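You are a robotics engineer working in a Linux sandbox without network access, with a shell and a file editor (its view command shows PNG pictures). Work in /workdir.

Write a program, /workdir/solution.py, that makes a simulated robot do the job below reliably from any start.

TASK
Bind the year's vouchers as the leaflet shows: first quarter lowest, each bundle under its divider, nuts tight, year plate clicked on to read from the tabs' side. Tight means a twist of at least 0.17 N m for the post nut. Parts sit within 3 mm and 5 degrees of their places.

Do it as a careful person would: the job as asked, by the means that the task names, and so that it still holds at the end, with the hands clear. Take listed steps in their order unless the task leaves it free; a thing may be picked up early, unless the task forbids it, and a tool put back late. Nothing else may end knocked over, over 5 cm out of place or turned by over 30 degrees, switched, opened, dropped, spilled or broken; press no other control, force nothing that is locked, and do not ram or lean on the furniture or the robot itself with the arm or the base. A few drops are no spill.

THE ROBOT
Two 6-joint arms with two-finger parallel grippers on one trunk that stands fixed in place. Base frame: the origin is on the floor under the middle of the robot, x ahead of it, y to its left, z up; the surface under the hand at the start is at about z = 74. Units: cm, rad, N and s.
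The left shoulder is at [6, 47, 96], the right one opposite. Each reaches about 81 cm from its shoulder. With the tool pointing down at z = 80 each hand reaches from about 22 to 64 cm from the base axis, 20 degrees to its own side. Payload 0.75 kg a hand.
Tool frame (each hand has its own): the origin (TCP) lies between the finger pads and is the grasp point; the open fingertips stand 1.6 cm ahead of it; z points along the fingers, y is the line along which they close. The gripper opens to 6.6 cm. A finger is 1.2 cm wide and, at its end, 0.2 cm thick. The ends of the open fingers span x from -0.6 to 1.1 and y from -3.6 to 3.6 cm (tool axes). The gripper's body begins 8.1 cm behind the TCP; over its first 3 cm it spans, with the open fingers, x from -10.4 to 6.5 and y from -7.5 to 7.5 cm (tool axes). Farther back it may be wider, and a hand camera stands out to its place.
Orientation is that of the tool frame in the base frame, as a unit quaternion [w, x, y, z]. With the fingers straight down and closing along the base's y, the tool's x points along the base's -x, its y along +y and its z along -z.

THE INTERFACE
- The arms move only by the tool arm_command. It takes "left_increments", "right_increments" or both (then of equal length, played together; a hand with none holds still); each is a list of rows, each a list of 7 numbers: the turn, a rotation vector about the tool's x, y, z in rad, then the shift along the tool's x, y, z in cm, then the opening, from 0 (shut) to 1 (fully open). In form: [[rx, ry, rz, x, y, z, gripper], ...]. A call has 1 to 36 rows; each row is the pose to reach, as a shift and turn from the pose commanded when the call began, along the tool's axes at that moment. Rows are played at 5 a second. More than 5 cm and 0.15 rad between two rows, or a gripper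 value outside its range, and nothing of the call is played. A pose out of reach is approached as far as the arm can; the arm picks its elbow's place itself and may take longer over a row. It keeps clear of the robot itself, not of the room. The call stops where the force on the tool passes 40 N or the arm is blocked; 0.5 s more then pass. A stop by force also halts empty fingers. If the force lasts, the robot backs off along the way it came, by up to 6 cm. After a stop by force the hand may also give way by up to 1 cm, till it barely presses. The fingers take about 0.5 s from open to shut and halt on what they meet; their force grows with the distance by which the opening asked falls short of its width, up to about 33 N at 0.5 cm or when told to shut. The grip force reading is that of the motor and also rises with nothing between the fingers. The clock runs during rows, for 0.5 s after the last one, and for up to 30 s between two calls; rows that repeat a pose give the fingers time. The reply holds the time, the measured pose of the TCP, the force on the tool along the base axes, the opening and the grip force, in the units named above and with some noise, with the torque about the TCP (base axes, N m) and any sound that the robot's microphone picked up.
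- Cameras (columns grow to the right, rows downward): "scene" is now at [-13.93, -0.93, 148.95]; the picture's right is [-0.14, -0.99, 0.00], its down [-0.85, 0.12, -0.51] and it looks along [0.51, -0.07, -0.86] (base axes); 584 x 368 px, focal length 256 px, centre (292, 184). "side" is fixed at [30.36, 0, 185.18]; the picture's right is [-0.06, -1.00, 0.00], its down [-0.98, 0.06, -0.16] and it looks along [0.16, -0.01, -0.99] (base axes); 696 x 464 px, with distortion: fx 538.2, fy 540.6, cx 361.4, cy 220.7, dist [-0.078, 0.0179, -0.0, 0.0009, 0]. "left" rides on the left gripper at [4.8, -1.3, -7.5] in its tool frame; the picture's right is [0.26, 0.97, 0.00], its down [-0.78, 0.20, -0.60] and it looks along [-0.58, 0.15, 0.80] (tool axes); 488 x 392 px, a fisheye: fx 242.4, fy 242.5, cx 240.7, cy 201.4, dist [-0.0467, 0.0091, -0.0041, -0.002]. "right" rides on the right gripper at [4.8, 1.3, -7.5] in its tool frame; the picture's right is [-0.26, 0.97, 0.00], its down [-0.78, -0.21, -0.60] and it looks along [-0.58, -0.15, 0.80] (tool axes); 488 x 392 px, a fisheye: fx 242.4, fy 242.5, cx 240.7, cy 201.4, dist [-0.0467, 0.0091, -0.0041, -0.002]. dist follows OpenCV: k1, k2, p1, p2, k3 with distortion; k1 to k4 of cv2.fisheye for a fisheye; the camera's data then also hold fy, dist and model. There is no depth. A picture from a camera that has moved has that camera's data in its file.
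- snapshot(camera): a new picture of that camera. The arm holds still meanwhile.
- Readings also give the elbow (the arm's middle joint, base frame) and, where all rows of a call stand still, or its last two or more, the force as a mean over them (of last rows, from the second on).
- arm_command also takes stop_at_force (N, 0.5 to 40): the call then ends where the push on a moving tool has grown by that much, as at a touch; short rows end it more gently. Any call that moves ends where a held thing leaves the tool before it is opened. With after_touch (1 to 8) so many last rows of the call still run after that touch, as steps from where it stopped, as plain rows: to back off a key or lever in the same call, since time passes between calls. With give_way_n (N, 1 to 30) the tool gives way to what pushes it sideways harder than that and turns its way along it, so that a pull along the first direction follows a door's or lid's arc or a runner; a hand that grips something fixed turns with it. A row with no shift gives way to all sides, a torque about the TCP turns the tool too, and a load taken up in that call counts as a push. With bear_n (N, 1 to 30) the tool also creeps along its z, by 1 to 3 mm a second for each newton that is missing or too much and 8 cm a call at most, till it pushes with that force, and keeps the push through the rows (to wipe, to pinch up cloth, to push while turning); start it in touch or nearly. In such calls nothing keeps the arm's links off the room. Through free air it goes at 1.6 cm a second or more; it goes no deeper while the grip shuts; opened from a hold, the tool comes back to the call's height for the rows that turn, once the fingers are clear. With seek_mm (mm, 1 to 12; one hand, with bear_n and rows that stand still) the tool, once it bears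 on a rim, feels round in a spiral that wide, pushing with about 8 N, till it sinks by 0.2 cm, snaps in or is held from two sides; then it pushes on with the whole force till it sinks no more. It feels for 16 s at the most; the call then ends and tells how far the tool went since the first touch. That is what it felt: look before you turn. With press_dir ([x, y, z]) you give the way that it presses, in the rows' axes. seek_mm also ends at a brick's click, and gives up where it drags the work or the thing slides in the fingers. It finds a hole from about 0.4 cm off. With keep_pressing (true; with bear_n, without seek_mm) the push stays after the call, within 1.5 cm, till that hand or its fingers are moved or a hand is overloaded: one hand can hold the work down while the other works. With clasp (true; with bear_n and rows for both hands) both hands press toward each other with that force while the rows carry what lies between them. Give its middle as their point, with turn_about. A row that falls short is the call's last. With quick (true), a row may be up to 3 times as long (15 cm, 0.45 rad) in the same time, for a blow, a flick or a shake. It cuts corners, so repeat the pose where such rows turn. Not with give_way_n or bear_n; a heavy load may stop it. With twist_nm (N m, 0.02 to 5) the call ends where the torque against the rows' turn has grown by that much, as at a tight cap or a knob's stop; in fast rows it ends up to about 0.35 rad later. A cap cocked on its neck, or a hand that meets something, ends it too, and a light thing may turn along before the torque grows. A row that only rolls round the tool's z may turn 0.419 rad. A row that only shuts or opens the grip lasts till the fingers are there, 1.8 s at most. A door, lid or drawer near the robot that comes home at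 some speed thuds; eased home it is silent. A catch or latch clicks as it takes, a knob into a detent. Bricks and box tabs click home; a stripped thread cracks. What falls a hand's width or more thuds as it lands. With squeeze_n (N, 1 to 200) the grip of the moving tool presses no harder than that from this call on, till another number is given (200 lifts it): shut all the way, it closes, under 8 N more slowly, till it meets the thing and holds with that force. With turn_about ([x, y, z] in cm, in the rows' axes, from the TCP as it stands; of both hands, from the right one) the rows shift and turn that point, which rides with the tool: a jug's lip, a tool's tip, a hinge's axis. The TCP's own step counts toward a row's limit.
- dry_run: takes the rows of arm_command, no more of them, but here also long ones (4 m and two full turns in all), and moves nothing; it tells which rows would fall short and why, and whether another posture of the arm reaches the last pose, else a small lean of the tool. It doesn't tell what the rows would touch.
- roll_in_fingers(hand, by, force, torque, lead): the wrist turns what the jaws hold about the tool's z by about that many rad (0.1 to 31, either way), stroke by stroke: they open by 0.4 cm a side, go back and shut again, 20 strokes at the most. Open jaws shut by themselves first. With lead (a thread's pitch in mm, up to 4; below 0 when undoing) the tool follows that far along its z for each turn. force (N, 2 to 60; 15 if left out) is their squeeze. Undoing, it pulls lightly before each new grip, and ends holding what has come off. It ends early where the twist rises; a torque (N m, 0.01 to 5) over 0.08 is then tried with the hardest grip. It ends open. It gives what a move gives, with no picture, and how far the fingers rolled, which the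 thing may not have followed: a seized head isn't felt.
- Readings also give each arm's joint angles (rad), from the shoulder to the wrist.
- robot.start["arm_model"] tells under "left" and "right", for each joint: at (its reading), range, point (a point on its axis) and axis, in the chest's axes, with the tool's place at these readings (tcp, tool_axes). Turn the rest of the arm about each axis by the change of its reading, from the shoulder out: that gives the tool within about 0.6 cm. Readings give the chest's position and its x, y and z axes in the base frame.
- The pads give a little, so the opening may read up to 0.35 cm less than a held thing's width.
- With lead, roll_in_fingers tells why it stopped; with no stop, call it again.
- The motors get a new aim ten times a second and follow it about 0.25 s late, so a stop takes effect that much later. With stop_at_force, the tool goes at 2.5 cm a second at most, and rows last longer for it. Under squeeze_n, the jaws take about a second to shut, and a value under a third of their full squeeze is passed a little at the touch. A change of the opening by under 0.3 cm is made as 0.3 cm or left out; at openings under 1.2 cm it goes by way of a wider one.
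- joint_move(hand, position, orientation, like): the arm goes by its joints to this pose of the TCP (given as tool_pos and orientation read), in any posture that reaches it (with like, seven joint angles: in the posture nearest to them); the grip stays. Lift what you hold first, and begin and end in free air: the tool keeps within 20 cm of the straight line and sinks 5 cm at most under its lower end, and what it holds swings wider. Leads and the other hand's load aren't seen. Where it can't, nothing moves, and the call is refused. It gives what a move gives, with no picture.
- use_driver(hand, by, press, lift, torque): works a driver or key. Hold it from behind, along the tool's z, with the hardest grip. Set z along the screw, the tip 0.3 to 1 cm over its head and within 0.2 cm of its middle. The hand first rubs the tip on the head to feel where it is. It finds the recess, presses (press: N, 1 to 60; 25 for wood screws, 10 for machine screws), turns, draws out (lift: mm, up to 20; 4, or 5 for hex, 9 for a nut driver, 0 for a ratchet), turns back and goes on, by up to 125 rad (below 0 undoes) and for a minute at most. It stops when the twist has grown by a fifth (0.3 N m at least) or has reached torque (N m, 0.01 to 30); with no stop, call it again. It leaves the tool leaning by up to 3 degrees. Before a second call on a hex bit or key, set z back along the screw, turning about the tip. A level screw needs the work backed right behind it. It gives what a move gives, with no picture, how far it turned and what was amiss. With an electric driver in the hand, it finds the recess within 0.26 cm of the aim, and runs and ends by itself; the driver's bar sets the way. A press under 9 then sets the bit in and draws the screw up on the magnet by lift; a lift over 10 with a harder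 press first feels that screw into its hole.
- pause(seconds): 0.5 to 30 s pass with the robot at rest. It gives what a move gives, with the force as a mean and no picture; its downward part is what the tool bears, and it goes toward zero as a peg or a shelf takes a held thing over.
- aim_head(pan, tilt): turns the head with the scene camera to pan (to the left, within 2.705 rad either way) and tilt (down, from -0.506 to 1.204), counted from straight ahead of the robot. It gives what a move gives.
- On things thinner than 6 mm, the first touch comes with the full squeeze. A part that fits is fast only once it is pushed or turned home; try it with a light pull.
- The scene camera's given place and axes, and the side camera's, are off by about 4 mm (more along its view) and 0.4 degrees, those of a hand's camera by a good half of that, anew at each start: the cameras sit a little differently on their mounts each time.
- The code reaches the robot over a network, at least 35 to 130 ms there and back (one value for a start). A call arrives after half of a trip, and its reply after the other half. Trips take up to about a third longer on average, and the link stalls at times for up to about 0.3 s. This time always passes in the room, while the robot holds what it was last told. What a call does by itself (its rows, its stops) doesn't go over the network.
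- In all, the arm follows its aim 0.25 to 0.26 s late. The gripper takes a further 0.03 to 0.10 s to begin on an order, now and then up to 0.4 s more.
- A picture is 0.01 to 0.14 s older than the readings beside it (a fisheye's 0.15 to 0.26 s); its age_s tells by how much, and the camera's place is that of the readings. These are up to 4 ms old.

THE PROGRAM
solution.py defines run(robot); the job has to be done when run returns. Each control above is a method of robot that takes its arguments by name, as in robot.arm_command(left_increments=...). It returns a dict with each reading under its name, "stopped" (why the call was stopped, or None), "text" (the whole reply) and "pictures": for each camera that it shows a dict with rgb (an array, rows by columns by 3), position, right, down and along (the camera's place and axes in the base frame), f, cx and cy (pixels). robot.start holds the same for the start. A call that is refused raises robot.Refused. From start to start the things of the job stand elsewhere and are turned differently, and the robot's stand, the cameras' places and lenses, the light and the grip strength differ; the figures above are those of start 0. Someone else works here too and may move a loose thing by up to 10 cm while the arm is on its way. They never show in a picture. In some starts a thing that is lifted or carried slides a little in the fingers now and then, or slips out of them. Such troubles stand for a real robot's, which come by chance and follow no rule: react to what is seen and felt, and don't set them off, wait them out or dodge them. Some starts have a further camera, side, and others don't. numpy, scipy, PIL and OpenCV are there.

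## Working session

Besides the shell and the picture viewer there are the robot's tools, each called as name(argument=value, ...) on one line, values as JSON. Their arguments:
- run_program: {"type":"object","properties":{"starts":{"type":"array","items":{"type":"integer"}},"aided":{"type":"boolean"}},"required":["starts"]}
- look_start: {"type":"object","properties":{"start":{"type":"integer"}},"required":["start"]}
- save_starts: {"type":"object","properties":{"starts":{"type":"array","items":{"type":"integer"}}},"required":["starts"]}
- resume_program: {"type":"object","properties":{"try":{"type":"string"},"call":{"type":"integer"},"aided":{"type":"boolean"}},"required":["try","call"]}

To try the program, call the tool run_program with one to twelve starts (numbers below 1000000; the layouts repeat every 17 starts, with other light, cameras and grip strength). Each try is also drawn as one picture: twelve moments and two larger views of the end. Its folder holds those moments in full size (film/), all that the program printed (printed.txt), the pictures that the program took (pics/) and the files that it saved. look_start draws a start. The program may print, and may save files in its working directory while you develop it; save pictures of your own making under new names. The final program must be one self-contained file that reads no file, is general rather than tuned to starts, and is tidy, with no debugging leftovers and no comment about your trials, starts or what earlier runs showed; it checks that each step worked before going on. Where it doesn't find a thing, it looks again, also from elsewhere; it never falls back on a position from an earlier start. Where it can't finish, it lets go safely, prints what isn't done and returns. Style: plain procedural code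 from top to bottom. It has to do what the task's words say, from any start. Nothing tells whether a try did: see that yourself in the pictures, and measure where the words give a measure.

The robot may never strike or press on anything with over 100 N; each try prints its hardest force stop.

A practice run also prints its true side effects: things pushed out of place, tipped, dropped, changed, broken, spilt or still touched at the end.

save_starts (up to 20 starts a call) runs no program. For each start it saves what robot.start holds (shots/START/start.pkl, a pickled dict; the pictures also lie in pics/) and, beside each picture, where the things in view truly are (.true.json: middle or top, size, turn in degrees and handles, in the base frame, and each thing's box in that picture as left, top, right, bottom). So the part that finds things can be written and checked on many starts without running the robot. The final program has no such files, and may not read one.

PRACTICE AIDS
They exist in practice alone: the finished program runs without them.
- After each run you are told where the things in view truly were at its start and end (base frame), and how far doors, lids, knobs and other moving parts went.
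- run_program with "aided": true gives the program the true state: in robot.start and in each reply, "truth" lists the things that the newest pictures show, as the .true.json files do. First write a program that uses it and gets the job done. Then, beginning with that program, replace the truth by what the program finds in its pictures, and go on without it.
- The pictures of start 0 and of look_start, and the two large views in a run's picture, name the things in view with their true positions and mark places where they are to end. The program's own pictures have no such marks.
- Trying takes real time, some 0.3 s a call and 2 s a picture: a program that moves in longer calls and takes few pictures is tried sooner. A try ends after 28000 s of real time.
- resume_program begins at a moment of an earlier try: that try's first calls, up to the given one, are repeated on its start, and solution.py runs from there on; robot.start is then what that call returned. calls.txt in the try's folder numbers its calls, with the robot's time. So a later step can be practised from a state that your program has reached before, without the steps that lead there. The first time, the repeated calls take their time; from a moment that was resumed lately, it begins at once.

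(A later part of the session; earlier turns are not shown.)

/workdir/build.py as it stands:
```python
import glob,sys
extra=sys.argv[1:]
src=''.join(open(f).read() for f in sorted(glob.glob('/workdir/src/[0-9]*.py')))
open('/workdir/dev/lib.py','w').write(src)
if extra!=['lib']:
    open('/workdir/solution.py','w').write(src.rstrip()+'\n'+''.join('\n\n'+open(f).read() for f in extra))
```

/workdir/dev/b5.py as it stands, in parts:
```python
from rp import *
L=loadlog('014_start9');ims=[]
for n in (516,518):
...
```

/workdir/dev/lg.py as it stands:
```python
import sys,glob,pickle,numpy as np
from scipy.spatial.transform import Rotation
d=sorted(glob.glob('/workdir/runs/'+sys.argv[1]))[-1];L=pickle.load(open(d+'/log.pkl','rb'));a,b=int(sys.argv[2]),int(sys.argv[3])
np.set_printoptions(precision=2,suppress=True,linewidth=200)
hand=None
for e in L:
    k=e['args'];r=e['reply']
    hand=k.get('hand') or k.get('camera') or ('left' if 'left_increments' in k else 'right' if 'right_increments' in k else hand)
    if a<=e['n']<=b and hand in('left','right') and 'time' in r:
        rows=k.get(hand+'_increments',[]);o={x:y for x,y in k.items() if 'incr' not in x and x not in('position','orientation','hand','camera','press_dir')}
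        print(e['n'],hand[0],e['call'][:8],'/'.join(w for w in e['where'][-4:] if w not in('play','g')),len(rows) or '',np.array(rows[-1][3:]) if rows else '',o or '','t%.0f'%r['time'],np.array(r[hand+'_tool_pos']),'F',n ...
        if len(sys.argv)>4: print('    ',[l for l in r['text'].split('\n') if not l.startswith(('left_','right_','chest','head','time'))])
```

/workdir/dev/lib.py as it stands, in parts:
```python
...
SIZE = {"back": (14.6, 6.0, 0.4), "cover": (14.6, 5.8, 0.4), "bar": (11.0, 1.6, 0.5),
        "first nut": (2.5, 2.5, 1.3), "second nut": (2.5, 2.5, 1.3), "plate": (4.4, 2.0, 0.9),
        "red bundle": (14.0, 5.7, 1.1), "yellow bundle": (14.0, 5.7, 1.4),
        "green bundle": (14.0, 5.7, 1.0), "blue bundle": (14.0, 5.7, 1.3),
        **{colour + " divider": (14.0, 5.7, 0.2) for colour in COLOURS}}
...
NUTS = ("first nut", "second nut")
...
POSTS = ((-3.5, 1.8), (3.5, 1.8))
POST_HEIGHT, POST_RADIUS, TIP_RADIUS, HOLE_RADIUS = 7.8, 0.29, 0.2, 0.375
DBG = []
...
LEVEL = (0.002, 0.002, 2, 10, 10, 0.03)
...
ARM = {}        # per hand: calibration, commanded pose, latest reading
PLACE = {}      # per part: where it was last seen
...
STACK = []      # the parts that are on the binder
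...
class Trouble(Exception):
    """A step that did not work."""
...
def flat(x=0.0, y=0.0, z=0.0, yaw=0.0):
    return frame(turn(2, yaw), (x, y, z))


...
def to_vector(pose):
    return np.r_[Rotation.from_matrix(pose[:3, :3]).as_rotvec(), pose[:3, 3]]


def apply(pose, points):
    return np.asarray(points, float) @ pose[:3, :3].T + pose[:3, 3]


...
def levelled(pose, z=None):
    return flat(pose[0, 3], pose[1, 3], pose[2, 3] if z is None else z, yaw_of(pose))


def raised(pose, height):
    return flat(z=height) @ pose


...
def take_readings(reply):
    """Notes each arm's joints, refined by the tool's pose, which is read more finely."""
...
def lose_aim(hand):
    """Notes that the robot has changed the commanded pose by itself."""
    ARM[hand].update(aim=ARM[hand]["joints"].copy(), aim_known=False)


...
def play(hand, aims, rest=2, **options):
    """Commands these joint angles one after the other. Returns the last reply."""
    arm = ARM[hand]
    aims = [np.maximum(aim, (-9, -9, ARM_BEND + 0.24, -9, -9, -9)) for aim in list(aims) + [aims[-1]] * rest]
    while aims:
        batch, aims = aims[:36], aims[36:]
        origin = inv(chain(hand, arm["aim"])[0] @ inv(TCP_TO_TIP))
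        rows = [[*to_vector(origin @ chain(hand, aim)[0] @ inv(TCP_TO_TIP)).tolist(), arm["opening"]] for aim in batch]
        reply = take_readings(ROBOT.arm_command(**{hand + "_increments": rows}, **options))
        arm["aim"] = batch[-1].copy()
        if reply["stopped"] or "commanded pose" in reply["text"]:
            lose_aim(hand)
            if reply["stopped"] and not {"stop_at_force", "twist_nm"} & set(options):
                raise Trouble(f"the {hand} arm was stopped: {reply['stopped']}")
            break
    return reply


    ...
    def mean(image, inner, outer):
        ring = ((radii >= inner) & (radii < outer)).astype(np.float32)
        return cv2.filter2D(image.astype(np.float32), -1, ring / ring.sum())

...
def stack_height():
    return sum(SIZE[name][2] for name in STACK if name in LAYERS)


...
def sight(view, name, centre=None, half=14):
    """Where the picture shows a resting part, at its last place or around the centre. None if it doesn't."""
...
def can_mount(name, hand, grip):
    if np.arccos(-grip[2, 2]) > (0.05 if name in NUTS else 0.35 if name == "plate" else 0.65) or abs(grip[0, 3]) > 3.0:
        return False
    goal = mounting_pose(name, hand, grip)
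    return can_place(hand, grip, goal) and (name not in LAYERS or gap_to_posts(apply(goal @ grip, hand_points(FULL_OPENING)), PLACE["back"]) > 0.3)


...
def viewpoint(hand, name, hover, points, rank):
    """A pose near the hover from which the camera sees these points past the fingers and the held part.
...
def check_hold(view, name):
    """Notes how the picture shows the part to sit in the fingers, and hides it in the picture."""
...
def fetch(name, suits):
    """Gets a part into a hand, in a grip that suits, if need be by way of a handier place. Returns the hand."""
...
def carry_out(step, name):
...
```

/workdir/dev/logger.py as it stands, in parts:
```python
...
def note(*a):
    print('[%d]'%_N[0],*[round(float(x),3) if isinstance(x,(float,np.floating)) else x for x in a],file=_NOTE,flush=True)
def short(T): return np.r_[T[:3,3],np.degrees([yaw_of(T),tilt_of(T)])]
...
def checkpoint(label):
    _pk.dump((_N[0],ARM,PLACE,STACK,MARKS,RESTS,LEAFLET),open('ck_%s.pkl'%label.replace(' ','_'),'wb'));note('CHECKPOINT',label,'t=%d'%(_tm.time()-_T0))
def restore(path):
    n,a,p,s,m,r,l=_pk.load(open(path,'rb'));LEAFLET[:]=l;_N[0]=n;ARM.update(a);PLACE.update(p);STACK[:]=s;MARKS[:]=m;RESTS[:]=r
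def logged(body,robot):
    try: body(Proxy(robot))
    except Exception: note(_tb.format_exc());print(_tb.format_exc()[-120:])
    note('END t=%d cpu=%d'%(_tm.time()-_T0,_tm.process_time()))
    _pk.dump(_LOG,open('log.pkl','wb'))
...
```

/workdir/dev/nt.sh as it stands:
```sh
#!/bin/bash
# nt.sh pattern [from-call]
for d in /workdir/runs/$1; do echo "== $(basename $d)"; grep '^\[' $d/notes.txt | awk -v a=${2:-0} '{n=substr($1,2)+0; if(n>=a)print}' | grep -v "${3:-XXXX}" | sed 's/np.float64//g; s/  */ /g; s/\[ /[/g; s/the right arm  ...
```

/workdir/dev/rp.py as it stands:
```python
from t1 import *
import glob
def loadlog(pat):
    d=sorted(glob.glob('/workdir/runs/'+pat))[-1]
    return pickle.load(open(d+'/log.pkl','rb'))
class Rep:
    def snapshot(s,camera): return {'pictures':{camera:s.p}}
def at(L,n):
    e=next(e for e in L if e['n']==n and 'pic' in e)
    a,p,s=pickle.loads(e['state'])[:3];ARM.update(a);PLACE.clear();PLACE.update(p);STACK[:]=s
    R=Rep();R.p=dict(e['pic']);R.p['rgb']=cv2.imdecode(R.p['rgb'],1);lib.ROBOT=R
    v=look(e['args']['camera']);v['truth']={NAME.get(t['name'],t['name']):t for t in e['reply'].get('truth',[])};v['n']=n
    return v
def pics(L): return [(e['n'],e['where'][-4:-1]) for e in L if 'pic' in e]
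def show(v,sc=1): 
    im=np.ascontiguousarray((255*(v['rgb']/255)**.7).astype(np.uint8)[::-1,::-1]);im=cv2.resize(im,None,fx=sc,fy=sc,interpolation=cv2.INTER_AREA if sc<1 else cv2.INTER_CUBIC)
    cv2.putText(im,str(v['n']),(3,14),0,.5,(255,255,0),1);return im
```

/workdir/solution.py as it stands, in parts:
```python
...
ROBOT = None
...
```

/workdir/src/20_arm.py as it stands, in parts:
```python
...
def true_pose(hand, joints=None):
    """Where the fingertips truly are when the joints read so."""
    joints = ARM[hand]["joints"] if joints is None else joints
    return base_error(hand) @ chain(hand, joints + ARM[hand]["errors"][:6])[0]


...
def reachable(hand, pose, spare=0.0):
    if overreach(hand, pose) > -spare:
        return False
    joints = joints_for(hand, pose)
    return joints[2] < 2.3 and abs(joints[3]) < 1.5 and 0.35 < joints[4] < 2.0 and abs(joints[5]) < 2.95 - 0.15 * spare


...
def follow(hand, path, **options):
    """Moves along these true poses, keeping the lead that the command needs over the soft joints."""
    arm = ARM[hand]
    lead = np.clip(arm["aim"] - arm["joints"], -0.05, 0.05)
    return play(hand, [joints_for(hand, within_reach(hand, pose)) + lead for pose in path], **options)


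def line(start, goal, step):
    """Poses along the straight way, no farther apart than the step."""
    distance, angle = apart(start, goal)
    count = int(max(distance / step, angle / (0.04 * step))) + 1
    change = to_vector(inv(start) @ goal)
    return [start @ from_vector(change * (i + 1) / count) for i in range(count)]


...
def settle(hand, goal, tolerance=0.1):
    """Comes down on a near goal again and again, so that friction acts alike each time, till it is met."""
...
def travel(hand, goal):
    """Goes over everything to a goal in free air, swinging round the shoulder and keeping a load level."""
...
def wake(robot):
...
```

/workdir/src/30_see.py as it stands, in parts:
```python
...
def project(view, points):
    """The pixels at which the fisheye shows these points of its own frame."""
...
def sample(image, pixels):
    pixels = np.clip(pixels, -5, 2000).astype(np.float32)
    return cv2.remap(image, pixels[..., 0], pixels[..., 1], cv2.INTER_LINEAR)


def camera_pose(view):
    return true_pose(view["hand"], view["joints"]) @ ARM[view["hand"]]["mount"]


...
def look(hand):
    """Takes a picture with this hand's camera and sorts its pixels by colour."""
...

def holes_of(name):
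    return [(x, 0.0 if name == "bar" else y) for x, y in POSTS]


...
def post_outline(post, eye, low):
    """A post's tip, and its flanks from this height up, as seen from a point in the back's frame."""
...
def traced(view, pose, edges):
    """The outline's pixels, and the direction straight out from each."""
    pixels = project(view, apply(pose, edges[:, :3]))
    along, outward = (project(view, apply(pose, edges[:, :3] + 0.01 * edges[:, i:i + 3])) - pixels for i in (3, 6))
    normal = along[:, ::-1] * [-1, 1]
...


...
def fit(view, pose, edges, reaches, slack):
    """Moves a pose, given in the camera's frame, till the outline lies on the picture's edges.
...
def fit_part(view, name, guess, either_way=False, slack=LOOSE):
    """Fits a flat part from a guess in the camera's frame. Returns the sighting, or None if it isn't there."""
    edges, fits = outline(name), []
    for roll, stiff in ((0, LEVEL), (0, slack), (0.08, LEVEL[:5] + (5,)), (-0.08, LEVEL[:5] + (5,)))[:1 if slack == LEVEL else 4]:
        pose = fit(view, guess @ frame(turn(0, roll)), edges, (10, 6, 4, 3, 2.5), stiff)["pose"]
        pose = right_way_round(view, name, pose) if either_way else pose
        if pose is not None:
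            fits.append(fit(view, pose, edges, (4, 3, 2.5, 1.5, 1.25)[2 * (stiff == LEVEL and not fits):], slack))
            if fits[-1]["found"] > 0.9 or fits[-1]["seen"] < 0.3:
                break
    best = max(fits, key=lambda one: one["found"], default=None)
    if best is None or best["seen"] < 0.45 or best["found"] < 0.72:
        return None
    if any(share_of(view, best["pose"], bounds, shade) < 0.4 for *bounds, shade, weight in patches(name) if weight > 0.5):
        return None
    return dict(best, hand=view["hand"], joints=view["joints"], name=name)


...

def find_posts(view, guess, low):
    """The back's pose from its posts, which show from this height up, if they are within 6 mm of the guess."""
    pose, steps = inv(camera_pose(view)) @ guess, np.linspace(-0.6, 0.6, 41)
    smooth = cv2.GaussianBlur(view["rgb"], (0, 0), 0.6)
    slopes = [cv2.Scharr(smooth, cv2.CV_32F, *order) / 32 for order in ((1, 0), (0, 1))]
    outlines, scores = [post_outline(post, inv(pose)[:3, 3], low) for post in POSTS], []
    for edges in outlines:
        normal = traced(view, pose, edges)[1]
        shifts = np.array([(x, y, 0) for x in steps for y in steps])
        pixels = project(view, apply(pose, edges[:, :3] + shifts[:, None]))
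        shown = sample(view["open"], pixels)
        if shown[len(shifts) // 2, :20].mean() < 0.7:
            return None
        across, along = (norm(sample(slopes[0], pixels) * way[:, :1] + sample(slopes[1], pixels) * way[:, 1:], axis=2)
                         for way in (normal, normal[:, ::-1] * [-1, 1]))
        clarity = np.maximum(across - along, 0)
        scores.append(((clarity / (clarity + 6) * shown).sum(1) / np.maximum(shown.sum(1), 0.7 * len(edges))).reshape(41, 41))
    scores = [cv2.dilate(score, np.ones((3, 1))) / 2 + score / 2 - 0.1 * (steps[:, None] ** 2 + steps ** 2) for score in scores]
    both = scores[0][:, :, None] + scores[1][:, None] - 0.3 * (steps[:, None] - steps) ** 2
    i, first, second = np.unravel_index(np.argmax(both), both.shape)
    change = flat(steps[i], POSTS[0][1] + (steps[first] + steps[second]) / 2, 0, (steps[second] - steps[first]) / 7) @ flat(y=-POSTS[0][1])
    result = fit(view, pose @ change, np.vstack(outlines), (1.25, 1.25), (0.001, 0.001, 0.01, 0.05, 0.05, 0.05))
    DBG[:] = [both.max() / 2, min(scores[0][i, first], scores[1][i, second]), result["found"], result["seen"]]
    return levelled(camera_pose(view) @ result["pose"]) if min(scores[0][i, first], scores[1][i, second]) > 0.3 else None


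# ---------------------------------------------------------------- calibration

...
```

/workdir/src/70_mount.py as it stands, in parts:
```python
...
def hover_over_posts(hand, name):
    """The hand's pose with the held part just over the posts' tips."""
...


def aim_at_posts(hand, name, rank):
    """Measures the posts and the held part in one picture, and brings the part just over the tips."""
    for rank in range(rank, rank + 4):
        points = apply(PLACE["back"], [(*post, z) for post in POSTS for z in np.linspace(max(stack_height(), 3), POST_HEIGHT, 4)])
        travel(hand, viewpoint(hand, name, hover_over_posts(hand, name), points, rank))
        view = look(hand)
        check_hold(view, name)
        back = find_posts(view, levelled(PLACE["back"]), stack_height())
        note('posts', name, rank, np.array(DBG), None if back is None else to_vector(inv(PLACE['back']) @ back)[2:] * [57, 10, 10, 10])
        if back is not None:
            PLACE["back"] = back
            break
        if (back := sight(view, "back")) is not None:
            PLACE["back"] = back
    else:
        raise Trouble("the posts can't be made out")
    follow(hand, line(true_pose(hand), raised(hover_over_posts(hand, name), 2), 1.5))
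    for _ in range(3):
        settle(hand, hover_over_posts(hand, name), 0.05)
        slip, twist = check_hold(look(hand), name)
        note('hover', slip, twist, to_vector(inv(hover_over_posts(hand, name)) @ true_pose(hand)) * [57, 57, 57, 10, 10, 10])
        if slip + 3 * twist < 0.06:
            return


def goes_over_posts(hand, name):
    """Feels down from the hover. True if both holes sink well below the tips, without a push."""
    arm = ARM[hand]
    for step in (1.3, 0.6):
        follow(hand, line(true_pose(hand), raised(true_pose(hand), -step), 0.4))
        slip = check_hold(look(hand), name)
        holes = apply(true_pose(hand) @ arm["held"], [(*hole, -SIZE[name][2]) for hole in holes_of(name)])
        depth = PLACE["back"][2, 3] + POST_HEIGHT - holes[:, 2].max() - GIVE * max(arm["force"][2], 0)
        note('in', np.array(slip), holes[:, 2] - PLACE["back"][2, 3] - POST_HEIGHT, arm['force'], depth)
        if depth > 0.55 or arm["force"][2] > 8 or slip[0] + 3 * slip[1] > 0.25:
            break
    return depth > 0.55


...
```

View /workdir/pics/a.png

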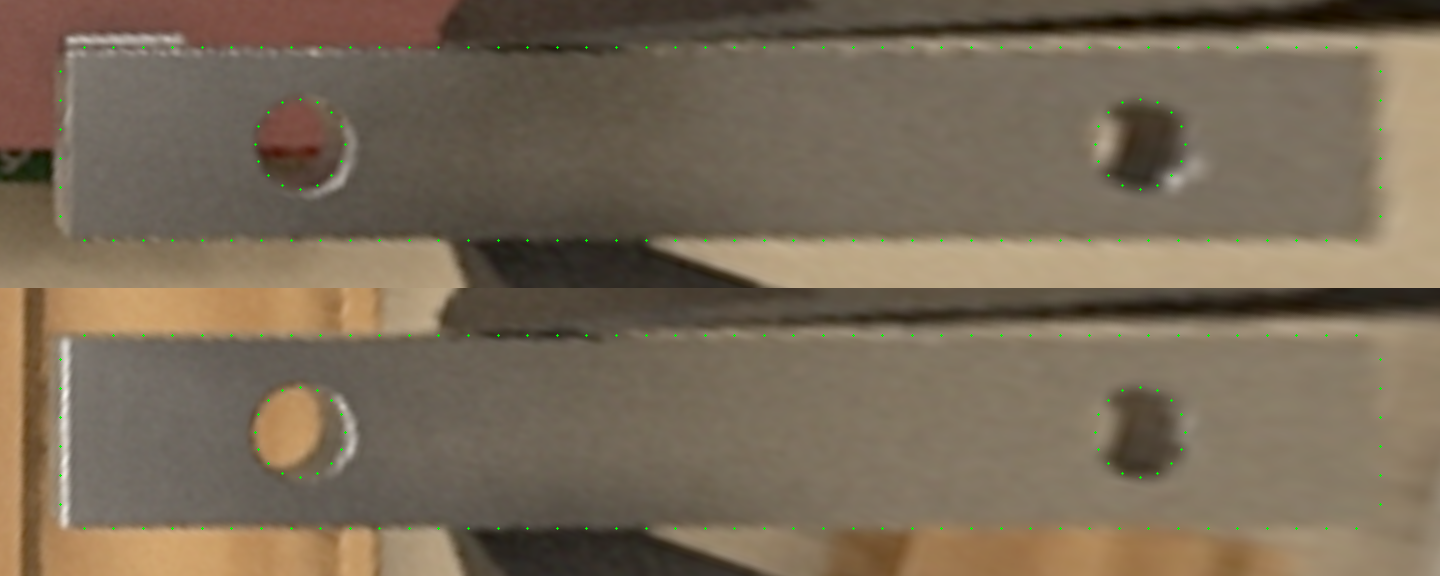

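```bash
cd /workdir/dev; cat > s1.py <<'E'
from rp import *
import collections
L=loadlog('014_start9')
c=collections.Counter();tt=collections.Counter();last=0
for e in L:
    t=e['reply'].get('time',last);w=[x for x in e['where'] if x not in('g','play','follow')]
    key=e['call'] if e['call']!='arm_command' else w[-1]
    c[key]+=1;tt[key]+=t-last;last=t
for k in c: print(k,c[k],round(tt[k]))
# settle runs
runs=[];cur=0
for e in L:
    if 'settle' in e['where']: cur+=1;who=e['where'][e['where'].index('settle')-1]
    elif cur: runs.append((who[:3],cur));cur=0
print(runs)
E
python3 s1.py; python3 lg.py 014_start9 470 492 | cut -c1-200
```

```text
joint_move 2 2
travel 58 298
aim_head 1 1
snapshot 90 0
set_grip 51 85
take 13 31
settle 183 460
glide 42 69
lower 5 7
rise 50 115
put_down 2 5
aim_at_posts 10 26
goes_over_posts 11 21
[('tak', 10), ('put', 1), ('tak', 3), ('aim', 11), ('aim', 15), ('tak', 4), ('aim', 3), ('tak', 10), ('aim', 10), ('tak', 4), ('tak', 4), ('put', 3), ('tak', 1), ('aim', 9), ('tak', 4), ('aim', 13), ('tak', 5), ('aim', 5), ('aim', 8), ('tak', 3), ('aim', 10), ('tak', 1), ('aim', 11), ('tak', 4), ('aim', 11), ('aim', 11), ('aim', 3), ('tak', 6)]
470 l arm_comm thread/aim_at_posts/settle 10 [-0.07 -0.04  0.04  0.  ]  t1019 [27.5  -1.24 84.03] F [-0.5  1.4  2. ] gap 5.7 22.6 
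471 l arm_comm thread/aim_at_posts/settle 10 [ 0.04  0.03 -0.01  0.  ]  t1022 [27.43 -1.26 83.99] F [ 0.1 -0.2  1.6] gap 5.7 22.6 
472 l arm_comm thread/aim_at_posts/settle 10 [ 0.04  0.07 -0.04  0.  ]  t1024 [27.49 -1.12 83.94] F [ 1.5  0.2 -0.1] gap 5.7 22.9 
473 l arm_comm thread/aim_at_posts/settle 10 [-0.05  0.04 -0.03  0.  ]  t1027 [27.54 -1.21 84.12] F [ 1.4 -0.2  0.1] gap 5.7 22.5 
475 l arm_comm aim_at_posts/settle/follow 7 [-0.03 -0.    0.15  0.  ]  t1029 [27.56 -1.42 84.05] F [ 0.5 -1.2  0.7] gap 5.7 22.5 
476 l arm_comm thread/aim_at_posts/settle 10 [ 0.14 -0.02 -0.01  0.  ]  t1031 [27.66 -1.15 83.88] F [-0.3 -1.2  0.9] gap 5.7 22.8 
477 l arm_comm thread/aim_at_posts/settle 10 [-0.18 -0.12 -0.04  0.  ]  t1034 [27.57 -1.42 84.05] F [1.4 0.1 1.1] gap 5.7 22.3 
478 l arm_comm thread/aim_at_posts/settle 10 [ 0.08 -0.02 -0.    0.  ]  t1037 [27.42 -1.3  83.85] F [ 1.1 -0.7  0.6] gap 5.7 22.6 
479 l arm_comm thread/aim_at_posts/settle 10 [-0.04  0.07 -0.08  0.  ]  t1039 [27.47 -1.32 84.04] F [ 0.2 -1.7  1.5] gap 5.7 22.8 
480 l arm_comm thread/aim_at_posts/settle 10 [0.02 0.04 0.02 0.  ]  t1042 [27.72 -1.28 84.1 ] F [ 1.5 -0.5  1.3] gap 5.7 22.7 
481 l arm_comm thread/aim_at_posts/settle 10 [ 0.02 -0.11  0.06  0.  ]  t1044 [27.39 -1.25 83.87] F [ 0.4 -1.2  1.6] gap 5.7 21.9 
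482 l arm_comm thread/aim_at_posts/settle 10 [-0.06  0.09 -0.05  0.  ]  t1047 [27.5  -1.21 83.91] F [ 0.6 -1.1  0.8] gap 5.7 22.6 
483 l arm_comm thread/aim_at_posts/settle 10 [-0.07  0.03 -0.02  0.  ]  t1050 [27.5  -1.23 83.99] F [ 1.1 -0.6  1.4] gap 5.7 22.6 
484 l arm_comm thread/aim_at_posts/settle 10 [-0.04  0.02  0.01  0.  ]  t1052 [27.62 -1.42 84.15] F [ 0.7 -0.8  0.9] gap 5.7 22.2 
485 l arm_comm thread/aim_at_posts/settle 10 [ 0.11 -0.05  0.05  0.  ]  t1055 [27.51 -1.28 83.96] F [ 0.9 -0.7  0.8] gap 5.7 22.8 
487 l arm_comm aim_at_posts/settle/follow 8 [ 0.07  0.05 -0.09  0.  ]  t1057 [27.31 -1.17 83.91] F [-0.4  1.4  1.7] gap 5.7 22.7 
488 l arm_comm thread/aim_at_posts/settle 10 [-0.06  0.26 -0.09  0.  ]  t1060 [27.8  -1.2  84.16] F [ 0.6 -0.4  1.1] gap 5.7 22.6 
489 l arm_comm thread/aim_at_posts/settle 10 [ 0.08 -0.24  0.12  0.  ]  t1062 [27.55 -1.18 84.04] F [ 0.2 -0.8 -0.2] gap 5.7 22.4 
491 l arm_comm thread/goes_over_posts/follow 6 [ 0.56 -0.02  1.17  0.  ]  t1064 [27.61 -1.26 82.9 ] F [ 0.5 -0.2  1.8] gap 5.7 23.1 
```

```bash
cd /workdir; python3 - <<'E'
p='src/30_see.py';s=open(p).read()
s=s.replace('''def holes_of(name):
    return [(x, 0.0 if name == "bar" else y) for x, y in POSTS]
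''','''def holes_of(name):
    return [(0.0, 0.0)] if name in NUTS else [(x, 0.0 if name == "bar" else y) for x, y in POSTS]
''')
s=s.replace('''best["seen"] < 0.45 or best["found"] < 0.72:''','''best["seen"] < 0.45 or best["found"] < (0.62 if name == "bar" and slack != LEVEL else 0.72):''')
old=s[s.index("def find_posts("):s.index("# ---------------------------------------------------------------- calibration")]
new='''def find_posts(view, guess, posts, low):
    """The back's pose from these posts, which show from this height up, if they are within 6 mm of the guess."""
    pose, steps = inv(camera_pose(view)) @ guess, np.linspace(-0.6, 0.6, 41)
    smooth = cv2.GaussianBlur(view["rgb"], (0, 0), 0.6)
    slopes = [cv2.Scharr(smooth, cv2.CV_32F, *order) / 32 for order in ((1, 0), (0, 1))]
    outlines, scores = [post_outline(post, inv(pose)[:3, 3], low) for post in posts], []
    for edges in outlines:
        normal = traced(view, pose, edges)[1]
        shifts = np.array([(x, y, 0) for x in steps for y in steps])
        pixels = project(view, apply(pose, edges[:, :3] + shifts[:, None]))
        shown = sample(view["open"], pixels)
        if shown[len(shifts) // 2, :20].mean() < 0.7:
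            return None
        across, along = (norm(sample(slopes[0], pixels) * way[:, :1] + sample(slopes[1], pixels) * way[:, 1:], axis=2)
                         for way in (normal, normal[:, ::-1] * [-1, 1]))
        clarity = np.maximum(across - along, 0)
        scores.append(((clarity / (clarity + 6) * shown).sum(1) / np.maximum(shown.sum(1), 0.7 * len(edges))).reshape(41, 41))
    scores = [cv2.dilate(score, np.ones((3, 1))) / 2 + score / 2 - 0.1 * (steps[:, None] ** 2 + steps ** 2) for score in scores]
    both = scores[0][:, :, None] + scores[-1][:, None] - 0.3 * (steps[:, None] - steps) ** 2
    i, first, second = np.unravel_index(np.argmax(both), both.shape)
    change = flat(steps[i], POSTS[0][1] + (steps[first] + steps[second]) / 2, 0, (steps[second] - steps[first]) / 7) @ flat(y=-POSTS[0][1])
    result = fit(view, pose @ change, np.vstack(outlines), (1.25, 1.25), (0.001, 0.001, 0.01 if len(posts) > 1 else 0.001, 0.05, 0.05, 0.05))
    DBG[:] = [both.max() / 2, min(scores[0][i, first], scores[-1][i, second]), result["found"], result["seen"]]
    return levelled(camera_pose(view) @ result["pose"]) if min(scores[0][i, first], scores[-1][i, second]) > 0.3 else None


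'''
s=s.replace(old,new);open(p,'w').write(s)
p='src/20_arm.py';s=open(p).read()
s=s.replace("joints[2] < 2.3 and abs(joints[3]) < 1.5 and 0.35 < joints[4] < 2.0","joints[2] < 2.75 and abs(joints[3]) < 1.5 and 0.33 < joints[4] < 2.0");open(p,'w').write(s)
p='src/70_mount.py';s=open(p).read()
old=s[s.index("def aim_at_posts("):s.index("def goes_over_posts(")]
new='''def posts_for(name):
    return [POSTS[NUTS.index(name)]] if name in NUTS else POSTS


def miss_of_holes(hand, name):
    """How far the held part's holes are from lying over their posts."""
    holes = apply(inv(PLACE["back"]) @ true_pose(hand) @ ARM[hand]["held"], [(*hole, -SIZE[name][2]) for hole in holes_of(name)])
    return norm(holes[:, None, :2] - posts_for(name), axis=2).min(1).max()


def aim_at_posts(hand, name, rank):
    """Measures the posts and the held part in one picture, and brings the part just over the tips."""
    for rank in range(rank, rank + 4):
        points = apply(PLACE["back"], [(*post, z) for post in posts_for(name) for z in np.linspace(max(stack_height(), 3), POST_HEIGHT, 4)])
        travel(hand, viewpoint(hand, name, hover_over_posts(hand, name), points, rank))
        view = look(hand)
        check_hold(view, name)
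        back = find_posts(view, levelled(PLACE["back"]), posts_for(name), stack_height())
        note('posts', name, rank, np.array(DBG), None if back is None else to_vector(inv(PLACE['back']) @ back)[2:] * [57, 10, 10, 10])
        if back is not None:
            PLACE["back"] = back
            break
        if (back := sight(view, "back")) is not None:
            PLACE["back"] = back
    else:
        raise Trouble("the posts can't be made out")
    follow(hand, line(true_pose(hand), raised(hover_over_posts(hand, name), 2), 1.5))
    for _ in range(3):
        settle(hand, hover_over_posts(hand, name), 0.07)
        slip, twist = check_hold(look(hand), name)
        note('hover', slip, twist, miss_of_holes(hand, name))
        if miss_of_holes(hand, name) < 0.11 and twist < 0.03:
            return


'''
s=s.replace(old,new);open(p,'w').write(s)
E
cat > dev/exp6.py <<'E'
def txt(r): return [l for l in r['text'].split('\n') if not l.startswith(('left_','right_','chest','head','time'))]
def nuts_truth(r): return [(t['centre'],t['yaw'],t['tilt']) for t in r.get('truth',[]) if 'nut' in t['name'] or 'back' in t['name']]
def body(robot):
    wake(robot);restore('/workdir/runs/014_start9/ck_cover.pkl')
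    carry_out(add_layer,'bar');STACK.append('bar');checkpoint('bar')
    name='first nut'
    hand=fetch(name,lambda hand,grip: can_mount(name,hand,grip))
    checkpoint('nutheld')
    aim_at_posts(hand,name,0)
    checkpoint('nuthover')
    for i in range(5):
        follow(hand,line(true_pose(hand),raised(true_pose(hand),-0.35),0.2))
        note(short(true_pose(hand)@ARM[hand]['held']),ARM[hand]['force'],nuts_truth(robot.snapshot(camera=hand)))
        if ARM[hand]['force'][2]>8:break
    checkpoint('nutdown')
def run(robot): logged(body,robot)
E
python3 build.py dev/logger.py dev/exp6.py; cp runs/014_start9/ck_cover.pkl /tmp/
```

```text
(no output)
```

resume_program(try="014_start9", call=498, aided=true)

```text
start 9: the program ran to its end; ended at 1073 s after 0 calls; force stops 0; side effects: none; picture: runs/015_start9/film.png
truly, at the start (base frame, cm): binder back middle [42.2, -10.1, 78.1], turned 169.0 degrees; red voucher bundle middle [45.6, -44.3, 74.5], turned -3.0 degrees; first quarter divider middle [45.5, 14.0, 75.3], turned 168.0 degrees; yellow voucher bundle middle [59.9, -18.0, 74.7], turned 1.0 degrees; second quarter divider middle [64.6, 7.4, 75.3], turned -179.0 degrees; green voucher bundle middle [62.4, -45.6, 74.5], turned -165.0 degrees; third quarter divider middle [43.4, 4.0, 75.3], turned 168.0 degrees; blue voucher bundle middle [42.5, -32.2, 74.6], turned -1.0 degrees; fourth quarter divider middle [47.7, 24.0, 75.3], turned 168.0 degrees; binder cover middle [64.4, 16.8, 75.6], turned -179.0 degrees; clamp bar middle [64.3, 24.0, 75.4], turned -179.0 degrees; post nut middle [77.1, -45.7, 74.6], turned 158.0 degrees; post nut middle [57.0, -26.0, 74.6], turned -161.0 degrees; year plate middle [66.6, -55.8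, 74.4], turned -160.0 degrees; long card rest middle [45.4, 13.5, 74.6], turned -102.0 degrees; short card rest middle [64.5, 13.8, 74.6], turned -89.0 degrees
truly, at the end (base frame, cm): binder back middle [27.7, -1.6, 78.1], turned 91.0 degrees; red voucher bundle middle [27.7, -1.6, 75.0], turned 91.0 degrees; first quarter divider middle [28.3, -1.6, 75.7], turned 91.0 degrees; yellow voucher bundle middle [27.7, -1.7, 76.5], turned 91.0 degrees; second quarter divider middle [28.2, -1.7, 77.3], turned 91.0 degrees; green voucher bundle middle [27.6, -1.7, 77.9], turned 91.0 degrees; third quarter divider middle [28.2, -1.7, 78.5], turned 91.0 degrees; blue voucher bundle middle [27.6, -1.7, 79.2], turned 91.0 degrees; fourth quarter divider middle [28.2, -1.6, 80.0], turned 91.0 degrees; binder cover middle [27.6, -1.7, 80.5], turned 91.0 degrees; clamp bar middle [64.4, 23.9, 75.4], turned -179.0 degrees; post nut middle [77.1, -45.7, 74.6], turned 158.0 degrees; post nut middle [57.0, -26.0, 74.6], turned -161.0 degrees; year plate middle [66.6, -55.8, 74.4], turned -160.0 degrees; long card rest middle [45.4, 13.5, 74.6], turned -102.0 degrees; short card rest middle [64.8, 13.7, 74.6], turned -89.0 degrees
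ine 369, in wake
    "lens": robot.start["pictures"][hand]}
            ~~~~~~~~~~~~~~~~~~~~~~~^^^^^^
KeyError: 'right'
```

```bash
cd /workdir; python3 - <<'E'
p='dev/logger.py';s=open(p).read()
if 'def resume(' not in s:
    s=s.replace("def logged(","def resume(robot,run,label):\n    global ROBOT\n    ROBOT=robot;restore('/workdir/runs/%s/ck_%s.pkl'%(run,label))\ndef txt(r): return [l for l in r['text'].split('\\n') if not l.startswith(('left_','right_','chest','head','time'))]\ndef nuts_truth(r): return [(t['name'][:6],t['centre'],t['yaw'],t['tilt']) for t in r.get('truth',[]) if 'nut' in t['name'] or 'back' in t['name'] or 'plate' in t['name']]\ndef logged(")
open(p,'w').write(s)
p='dev/exp6.py';s=open(p).read()
s=s[s.index('def body'):].replace("wake(robot);restore('/workdir/runs/014_start9/ck_cover.pkl')","resume(robot,'014_start9','cover')")
open(p,'w').write(s)
E
cat dev/exp6.py; grep -n "def posts_for\|def find_posts" src/*.py; python3 build.py dev/logger.py dev/exp6.py; python3 -c "import ast;ast.parse(open('solution.py').read())"
```

```text
def body(robot):
    resume(robot,'014_start9','cover')
    carry_out(add_layer,'bar');STACK.append('bar');checkpoint('bar')
    name='first nut'
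    hand=fetch(name,lambda hand,grip: can_mount(name,hand,grip))
    checkpoint('nutheld')
    aim_at_posts(hand,name,0)
    checkpoint('nuthover')
    for i in range(5):
        follow(hand,line(true_pose(hand),raised(true_pose(hand),-0.35),0.2))
        note(short(true_pose(hand)@ARM[hand]['held']),ARM[hand]['force'],nuts_truth(robot.snapshot(camera=hand)))
        if ARM[hand]['force'][2]>8:break
    checkpoint('nutdown')
def run(robot): logged(body,robot)
src/30_see.py:374:def find_posts(view, guess, posts, low):
src/70_mount.py:19:def posts_for(name):
```

resume_program(try="014_start9", call=498, aided=true)

```text
start 9: the program ran to its end; ended at 1215 s after 71 calls; force stops 0; side effects: ledger nut is still touched; picture: runs/016_start9/film.png
truly, at the start (base frame, cm): binder back middle [42.2, -10.1, 78.1], turned 169.0 degrees; red voucher bundle middle [45.6, -44.3, 74.5], turned -3.0 degrees; first quarter divider middle [45.5, 14.0, 75.3], turned 168.0 degrees; yellow voucher bundle middle [59.9, -18.0, 74.7], turned 1.0 degrees; second quarter divider middle [64.6, 7.4, 75.3], turned -179.0 degrees; green voucher bundle middle [62.4, -45.6, 74.5], turned -165.0 degrees; third quarter divider middle [43.4, 4.0, 75.3], turned 168.0 degrees; blue voucher bundle middle [42.5, -32.2, 74.6], turned -1.0 degrees; fourth quarter divider middle [47.7, 24.0, 75.3], turned 168.0 degrees; binder cover middle [64.4, 16.8, 75.6], turned -179.0 degrees; clamp bar middle [64.3, 24.0, 75.4], turned -179.0 degrees; post nut middle [77.1, -45.7, 74.6], turned 158.0 degrees; post nut middle [57.0, -26.0, 74.6], turned -161.0 degrees; year plate middle [66.6, -55.8, 74.4], turned -160.0 degrees; long card rest middle [45.4, 13.5, 74.6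], turned -102.0 degrees; short card rest middle [64.5, 13.8, 74.6], turned -89.0 degrees
truly, at the end (base frame, cm): binder back middle [27.7, -1.6, 78.1], turned 91.0 degrees; red voucher bundle middle [27.7, -1.6, 75.0], turned 91.0 degrees; first quarter divider middle [28.3, -1.6, 75.7], turned 91.0 degrees; yellow voucher bundle middle [27.7, -1.7, 76.5], turned 91.0 degrees; second quarter divider middle [28.2, -1.7, 77.3], turned 91.0 degrees; green voucher bundle middle [27.6, -1.7, 77.9], turned 91.0 degrees; third quarter divider middle [28.2, -1.7, 78.5], turned 91.0 degrees; blue voucher bundle middle [27.6, -1.7, 79.2], turned 91.0 degrees; fourth quarter divider middle [28.2, -1.6, 80.0], turned 91.0 degrees; binder cover middle [27.7, -1.6, 80.5], turned 91.0 degrees; clamp bar middle [25.9, -1.6, 80.7], turned 91.0 degrees; post nut middle [77.1, -45.7, 74.6], turned 158.0 degrees; post nut middle [25.9, -5.2, 82.2], turned -118.0 degrees; year plate middle [66.6, -55.8, 74.4], turned -160.0 degrees; long card rest middle [45.4, 13.5, 74.6], turned -102.0 degrees; short card rest middle [64.8, 13.7, 74.6], turned -89.0 degrees
```

```bash
cd /workdir; dev/nt.sh '016_start9' | cut -c1-220; grep '^\[' runs/016_start9/notes.txt | tail -7 | sed 's/np.float64//g' | cut -c1-250; cd dev; python3 -c "
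from rp import *
print(pics(loadlog('016_start9')))"
```

```text
== 016_start9
[517] take left bar lean 0.15 off -0.6 True 1.52 [64.63 24.05 75.72 1.52 0. ]
[519] posts bar 0 [0.76 0.62 0.82 1. ] [0.75 0.43 -0.29 0.02]
[524] hover 0.073 0.011 0.058
[526] in [0.06 0.08] [-0.85 -0.96] [-0.4 0. 1.8] 0.798
[528] down [1.4 -1.9 7.2] [0.11 0.01 0.16 -0.49 0.02 -2.24]
[533] seated bar [0. 0. 0.12 0.29 0.14 0.54]
[533] CHECKPOINT bar t=135
[551] take right first nut lean 0.00 off 0.0 True 2.4 [57.29 -26.1 75.3 -0. 0. ]
[551] CHECKPOINT nutheld t=170
[553] posts first nut 0 [0.54 0.54 0.97 1. ] [-0. -1.49 1.15 -0.02]
[561] hover 0.021 0.007 0.071
[561] CHECKPOINT nuthover t=196
[563] [26.28 -5.13 83.53 46.17 0.35] [-0.7 0.3 1.8] [('binder', [27.7, -1.6, 78.1], 91.0, 0), ('post n', [77.1, -45.7, 74.6], 158.0, 0), ('post n', [2
[565] [26.24 -5.15 83.17 46.18 0.33] [-0.3 -0.3 2.1] [('binder', [27.7, -1.6, 78.1], 91.0, 0), ('post n', [77.1, -45.7, 74.6], 158.0, 0), ('post n', [
[567] [26.28 -5.15 82.91 46.08 0.36] [0.5 1.3 1.8] [('binder', [27.7, -1.6, 78.1], 91.0, 0), ('post n', [77.1, -45.7, 74.6], 158.0, 0), ('post n', [26
[569] [26.24 -5.16 82.81 46.23 0.36] [-1.7 -2.6 10.5] [('binder', [27.7, -1.6, 78.1], 91.0, 0), ('post n', [77.1, -45.7, 74.6], 158.0, 0), ('post n', 
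[569] CHECKPOINT nutdown t=236
[569] END t=236 cpu=2
[561] CHECKPOINT nuthover t=196
[563] [26.28 -5.13 83.53 46.17  0.35] [-0.7  0.3  1.8] [('binder', [27.7, -1.6, 78.1], 91.0, 0), ('post n', [77.1, -45.7, 74.6], 158.0, 0), ('post n', [26.0, -5.1, 82.9], -116.0, 0), ('year p', [66.6, -55.8, 74.4], -160.0, 0)]
[565] [26.24 -5.15 83.17 46.18  0.33] [-0.3 -0.3  2.1] [('binder', [27.7, -1.6, 78.1], 91.0, 0), ('post n', [77.1, -45.7, 74.6], 158.0, 0), ('post n', [26.0, -5.1, 82.5], -116.0, 0), ('year p', [66.6, -55.8, 74.4], -160.0, 0)]
[567] [26.28 -5.15 82.91 46.08  0.36] [0.5 1.3 1.8] [('binder', [27.7, -1.6, 78.1], 91.0, 0), ('post n', [77.1, -45.7, 74.6], 158.0, 0), ('post n', [26.0, -5.1, 82.3], -118.0, 0), ('year p', [66.6, -55.8, 74.4], -160.0, 0)]
[569] [26.24 -5.16 82.81 46.23  0.36] [-1.7 -2.6 10.5] [('binder', [27.7, -1.6, 78.1], 91.0, 0), ('post n', [77.1, -45.7, 74.6], 158.0, 0), ('post n', [25.9, -5.2, 82.2], -118.0, 0), ('year p', [66.6, -55.8, 74.4], -160.0, 0)]
[569] CHECKPOINT nutdown t=236
[569] END t=236 cpu=2
[(501, ['g', 'take', 'confirm_place']), (503, ['g', 'take', 'confirm_place']), (519, ['add_layer', 'thread', 'aim_at_posts']), (524, ['add_layer', 'thread', 'aim_at_posts']), (526, ['add_layer', 'thread', 'goes_over_posts']), (533, ['body', 'carry_out', 'add_layer']), (538, ['g', 'take', 'confirm_place']), (540, ['g', 'take', 'confirm_place']), (553, ['logged', 'body', 'aim_at_posts']), (561, ['logged', 'body', 'aim_at_posts']), (563, ['<module>', 'run', 'logged']), (565, ['<module>', 'run', 'logged']), (567, ['<module>', 'run', 'logged']), (569, ['<module>', 'run', 'logged'])]
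```

```bash
cd /workdir/dev; cat > cr.py <<'E'
from rp import *
# cr.py scale x0 y0 x1 y1 RUN:n,n  (crop in the upright picture)
sc=float(sys.argv[1]);x0,y0,x1,y1=map(int,sys.argv[2:6]);ims=[]
for a in sys.argv[6:]:
    pat,ns=a.split(':');L=loadlog(pat)
    for n in ns.split(','):
        im=show(at(L,int(n)),1)[y0:y1,x0:x1];im=cv2.resize(im,None,fx=sc,fy=sc,interpolation=cv2.INTER_CUBIC);cv2.putText(im,n,(3,14),0,.5,(255,255,0),1);ims.append(im)
sv('a',ims,min(len(ims),int(1650/((x1-x0)*sc))))
E
python3 cr.py 2 140 150 340 330 016_start9:553,561,565,569; python3 lg.py 016_start9 528 533 | cut -c1-200
```

```text
528 l arm_comm lower/glide/follow 5 [-0.09 -0.08  0.06  0.  ]  t1137 [25.87 -0.83 82.34] F [ 1.4 -1.9  7.2] gap 1.52 21.7 
529 l arm_comm thread/let_go/set_grip 3 [ 0.  -0.  -0.   0.5]  t1140 [25.75 -0.85 82.36] F [-1.2  1.4 -0.8] gap 3.32 0.0 
530 l arm_comm let_go/rise/follow 8 [-0.85  0.15 -5.28  0.5 ]  t1142 [25.54 -0.3  86.16] F [ 1.  -0.6 -2.3] gap 3.32 0.0 
531 l arm_comm let_go/rise/follow 4 [-0.2   0.03 -1.56  0.5 ]  t1143 [25.56 -0.32 87.77] F [ 0.2 -0.5 -2. ] gap 3.32 0.0 
532 l arm_comm carry_out/add_layer/set_grip 3 [ 0. -0.  0.  1.]  t1144 [25.56 -0.34 87.86] F [ 0.  -1.8 -2.9] gap 6.6 0.1 
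```

View /workdir/pics/a.png

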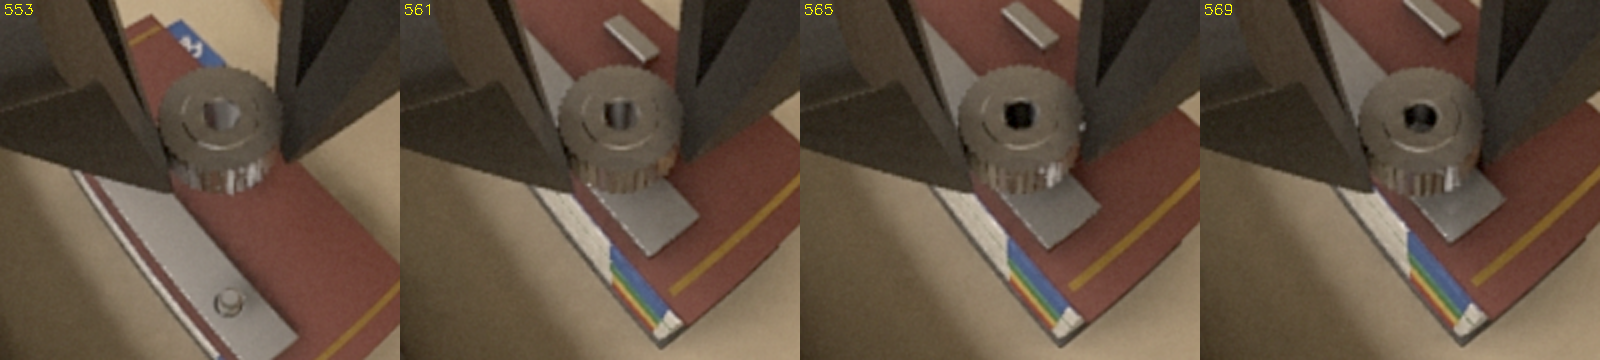

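```bash
cd /workdir; tail -2 runs/016_start9/calls.txt | cut -c1-150; cat > dev/exp7.py <<'E'
def body(robot):
    resume(robot,'016_start9','nutdown');hand='right'
    follow(hand,line(true_pose(hand),raised(true_pose(hand),0.1),0.2))
    note(ARM[hand]['force'],ARM[hand]['joints'])
    for i in range(8):
        r=take_readings(robot.roll_in_fingers(hand=hand,by=3.14,force=12,lead=1.5,torque=0.2));lose_aim(hand)
        note(txt(r),r['right_torque'],ARM[hand]['force'],ARM[hand]['gap'],short(true_pose(hand)),ARM[hand]['joints'][5])
        note([t[1:] for t in nuts_truth(robot.snapshot(camera=hand)) if t[1][0]<35])
def run(robot): logged(body,robot)
E
python3 build.py dev/logger.py dev/exp7.py
```

```text
568 1214.5 s arm_command
569 1214.5 s snapshot
```

resume_program(try="016_start9", call=569, aided=true)

```text
start 9: the program ran to its end; ended at 1377 s after 17 calls; force stops 0; side effects: none; picture: runs/017_start9/film.png
truly, at the start (base frame, cm): binder back middle [42.2, -10.1, 78.1], turned 169.0 degrees; red voucher bundle middle [45.6, -44.3, 74.5], turned -3.0 degrees; first quarter divider middle [45.5, 14.0, 75.3], turned 168.0 degrees; yellow voucher bundle middle [59.9, -18.0, 74.7], turned 1.0 degrees; second quarter divider middle [64.6, 7.4, 75.3], turned -179.0 degrees; green voucher bundle middle [62.4, -45.6, 74.5], turned -165.0 degrees; third quarter divider middle [43.4, 4.0, 75.3], turned 168.0 degrees; blue voucher bundle middle [42.5, -32.2, 74.6], turned -1.0 degrees; fourth quarter divider middle [47.7, 24.0, 75.3], turned 168.0 degrees; binder cover middle [64.4, 16.8, 75.6], turned -179.0 degrees; clamp bar middle [64.3, 24.0, 75.4], turned -179.0 degrees; post nut middle [77.1, -45.7, 74.6], turned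 158.0 degrees; post nut middle [57.0, -26.0, 74.6], turned -161.0 degrees; year plate middle [66.6, -55.8, 74.4], turned -160.0 degrees; long card rest middle [45.4, 13.5, 74.6], turned -102.0 degrees; short card rest middle [64.5, 13.8, 74.6], turned -89.0 degrees
truly, at the end (base frame, cm): binder back middle [27.5, -1.8, 78.1], turned 90.0 degrees; red voucher bundle middle [27.5, -1.8, 75.0], turned 90.0 degrees; first quarter divider middle [28.1, -1.8, 75.7], turned 90.0 degrees; yellow voucher bundle middle [27.5, -1.9, 76.5], turned 90.0 degrees; second quarter divider middle [28.0, -1.8, 77.3], turned 90.0 degrees; green voucher bundle middle [27.4, -1.9, 77.9], turned 90.0 degrees; third quarter divider middle [28.0, -1.9, 78.5], turned 90.0 degrees; blue voucher bundle middle [27.4, -1.9, 79.2], turned 90.0 degrees; fourth quarter divider middle [28.0, -1.8, 80.0], turned 90.0 degrees; binder cover middle [27.6, -1.8, 80.5], turned 90.0 degrees; clamp bar middle [25.7, -1.7, 80.7], turned 91.0 degrees; post nut middle [77.1, -45.7, 74.6], turned 158.0 degrees; post nut middle [25.7, -5.3, 81.8], turned -121.0 degrees; year plate middle [66.6, -55.8, 74.4], turned -160.0 degrees; long card rest middle [45.4, 13.5, 74.6], turned -102.0 degrees; short card rest middle [64.8, 13.7, 74.6], turned -89.0 degrees
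```

```bash
cd /workdir; sed 's/np.float64//g; s/  */ /g' runs/017_start9/notes.txt | cut -c1-420
```

```text
[570] [-1.3 -1.3 8.8] [ 1.12 0.54 1.57 0. 1.04 -0.13]
[571] ['fingers rolled: 3.142', 'strokes: 3'] [-0.06, 0.04, 0.01] [0.6 0.7 1. ] 6.6 [ 26.43 -4.64 82.19 -54.85 179.37] -0.138
[572] [([27.7, -1.6, 78.1], 91.0, 0), ([26.0, -5.1, 82.1], 59.0, 0)]
[573] ['fingers rolled: 3.142', 'strokes: 3'] [0.0, -0.02, -0.01] [-0.4 0.7 0.9] 3.76 [ 26.25 -5.11 81.84 -46.91 179.32] -0.147
[574] [([27.7, -1.6, 78.1], 91.0, 0), ([26.0, -5.1, 82.1], -126.0, 0)]
[575] ['fingers rolled: 3.142', 'strokes: 3'] [0.08, -0.05, -0.04] [-1.4 -1.9 -0.8] 3.76 [ 26.17 -5.2 81.73 -26.55 179.27] -0.154
[576] [([27.7, -1.6, 78.1], 91.0, 0), ([26.0, -5.1, 82.0], 55.0, 0)]
[577] ['fingers rolled: 3.142', 'strokes: 3'] [0.02, -0.02, 0.02] [-0.7 0.1 0.1] 3.78 [ 26.17 -5.05 81.7 -51.94 179.57] -0.167
[578] [([27.6, -1.6, 78.1], 91.0, 0), ([25.9, -5.1, 82.0], -123.0, 0)]
[579] ['fingers rolled: 3.142', 'strokes: 3'] [0.09, 0.01, 0.01] [-0.4 -2.6 0.1] 3.78 [ 26.17 -5.04 81.65 -50.9 179.73] -0.169
[580] [([27.6, -1.6, 78.1], 91.0, 0), ([25.9, -5.1, 81.9], 58.0, 0)]
[581] ['fingers rolled: 3.142', 'strokes: 3'] [0.12, -0.02, 0.01] [-0.4 -1.2 -0.3] 3.76 [ 26.09 -5.12 81.52 -58.5 179.51] -0.181
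[582] [([27.6, -1.6, 78.1], 91.0, 0), ([25.9, -5.1, 81.9], -122.0, 0)]
[583] ['fingers rolled: 3.142', 'strokes: 3'] [-0.14, 0.01, 0.0] [0.9 1.4 0.1] 3.76 [ 26.08 -5.17 81.32 -57.24 179.95] -0.186
[584] [([27.6, -1.6, 78.1], 91.0, 0), ([25.9, -5.1, 81.8], 58.0, 0)]
[585] ['fingers rolled: 3.142', 'strokes: 3'] [0.09, -0.08, 0.01] [-0.5 -2.1 -1. ] 3.76 [ 25.95 -5.29 81.11 148.13 179.93] -0.195
[586] [([27.5, -1.8, 78.1], 90.0, 0), ([25.7, -5.3, 81.8], -121.0, 0)]
[586] END t=995 cpu=0
```

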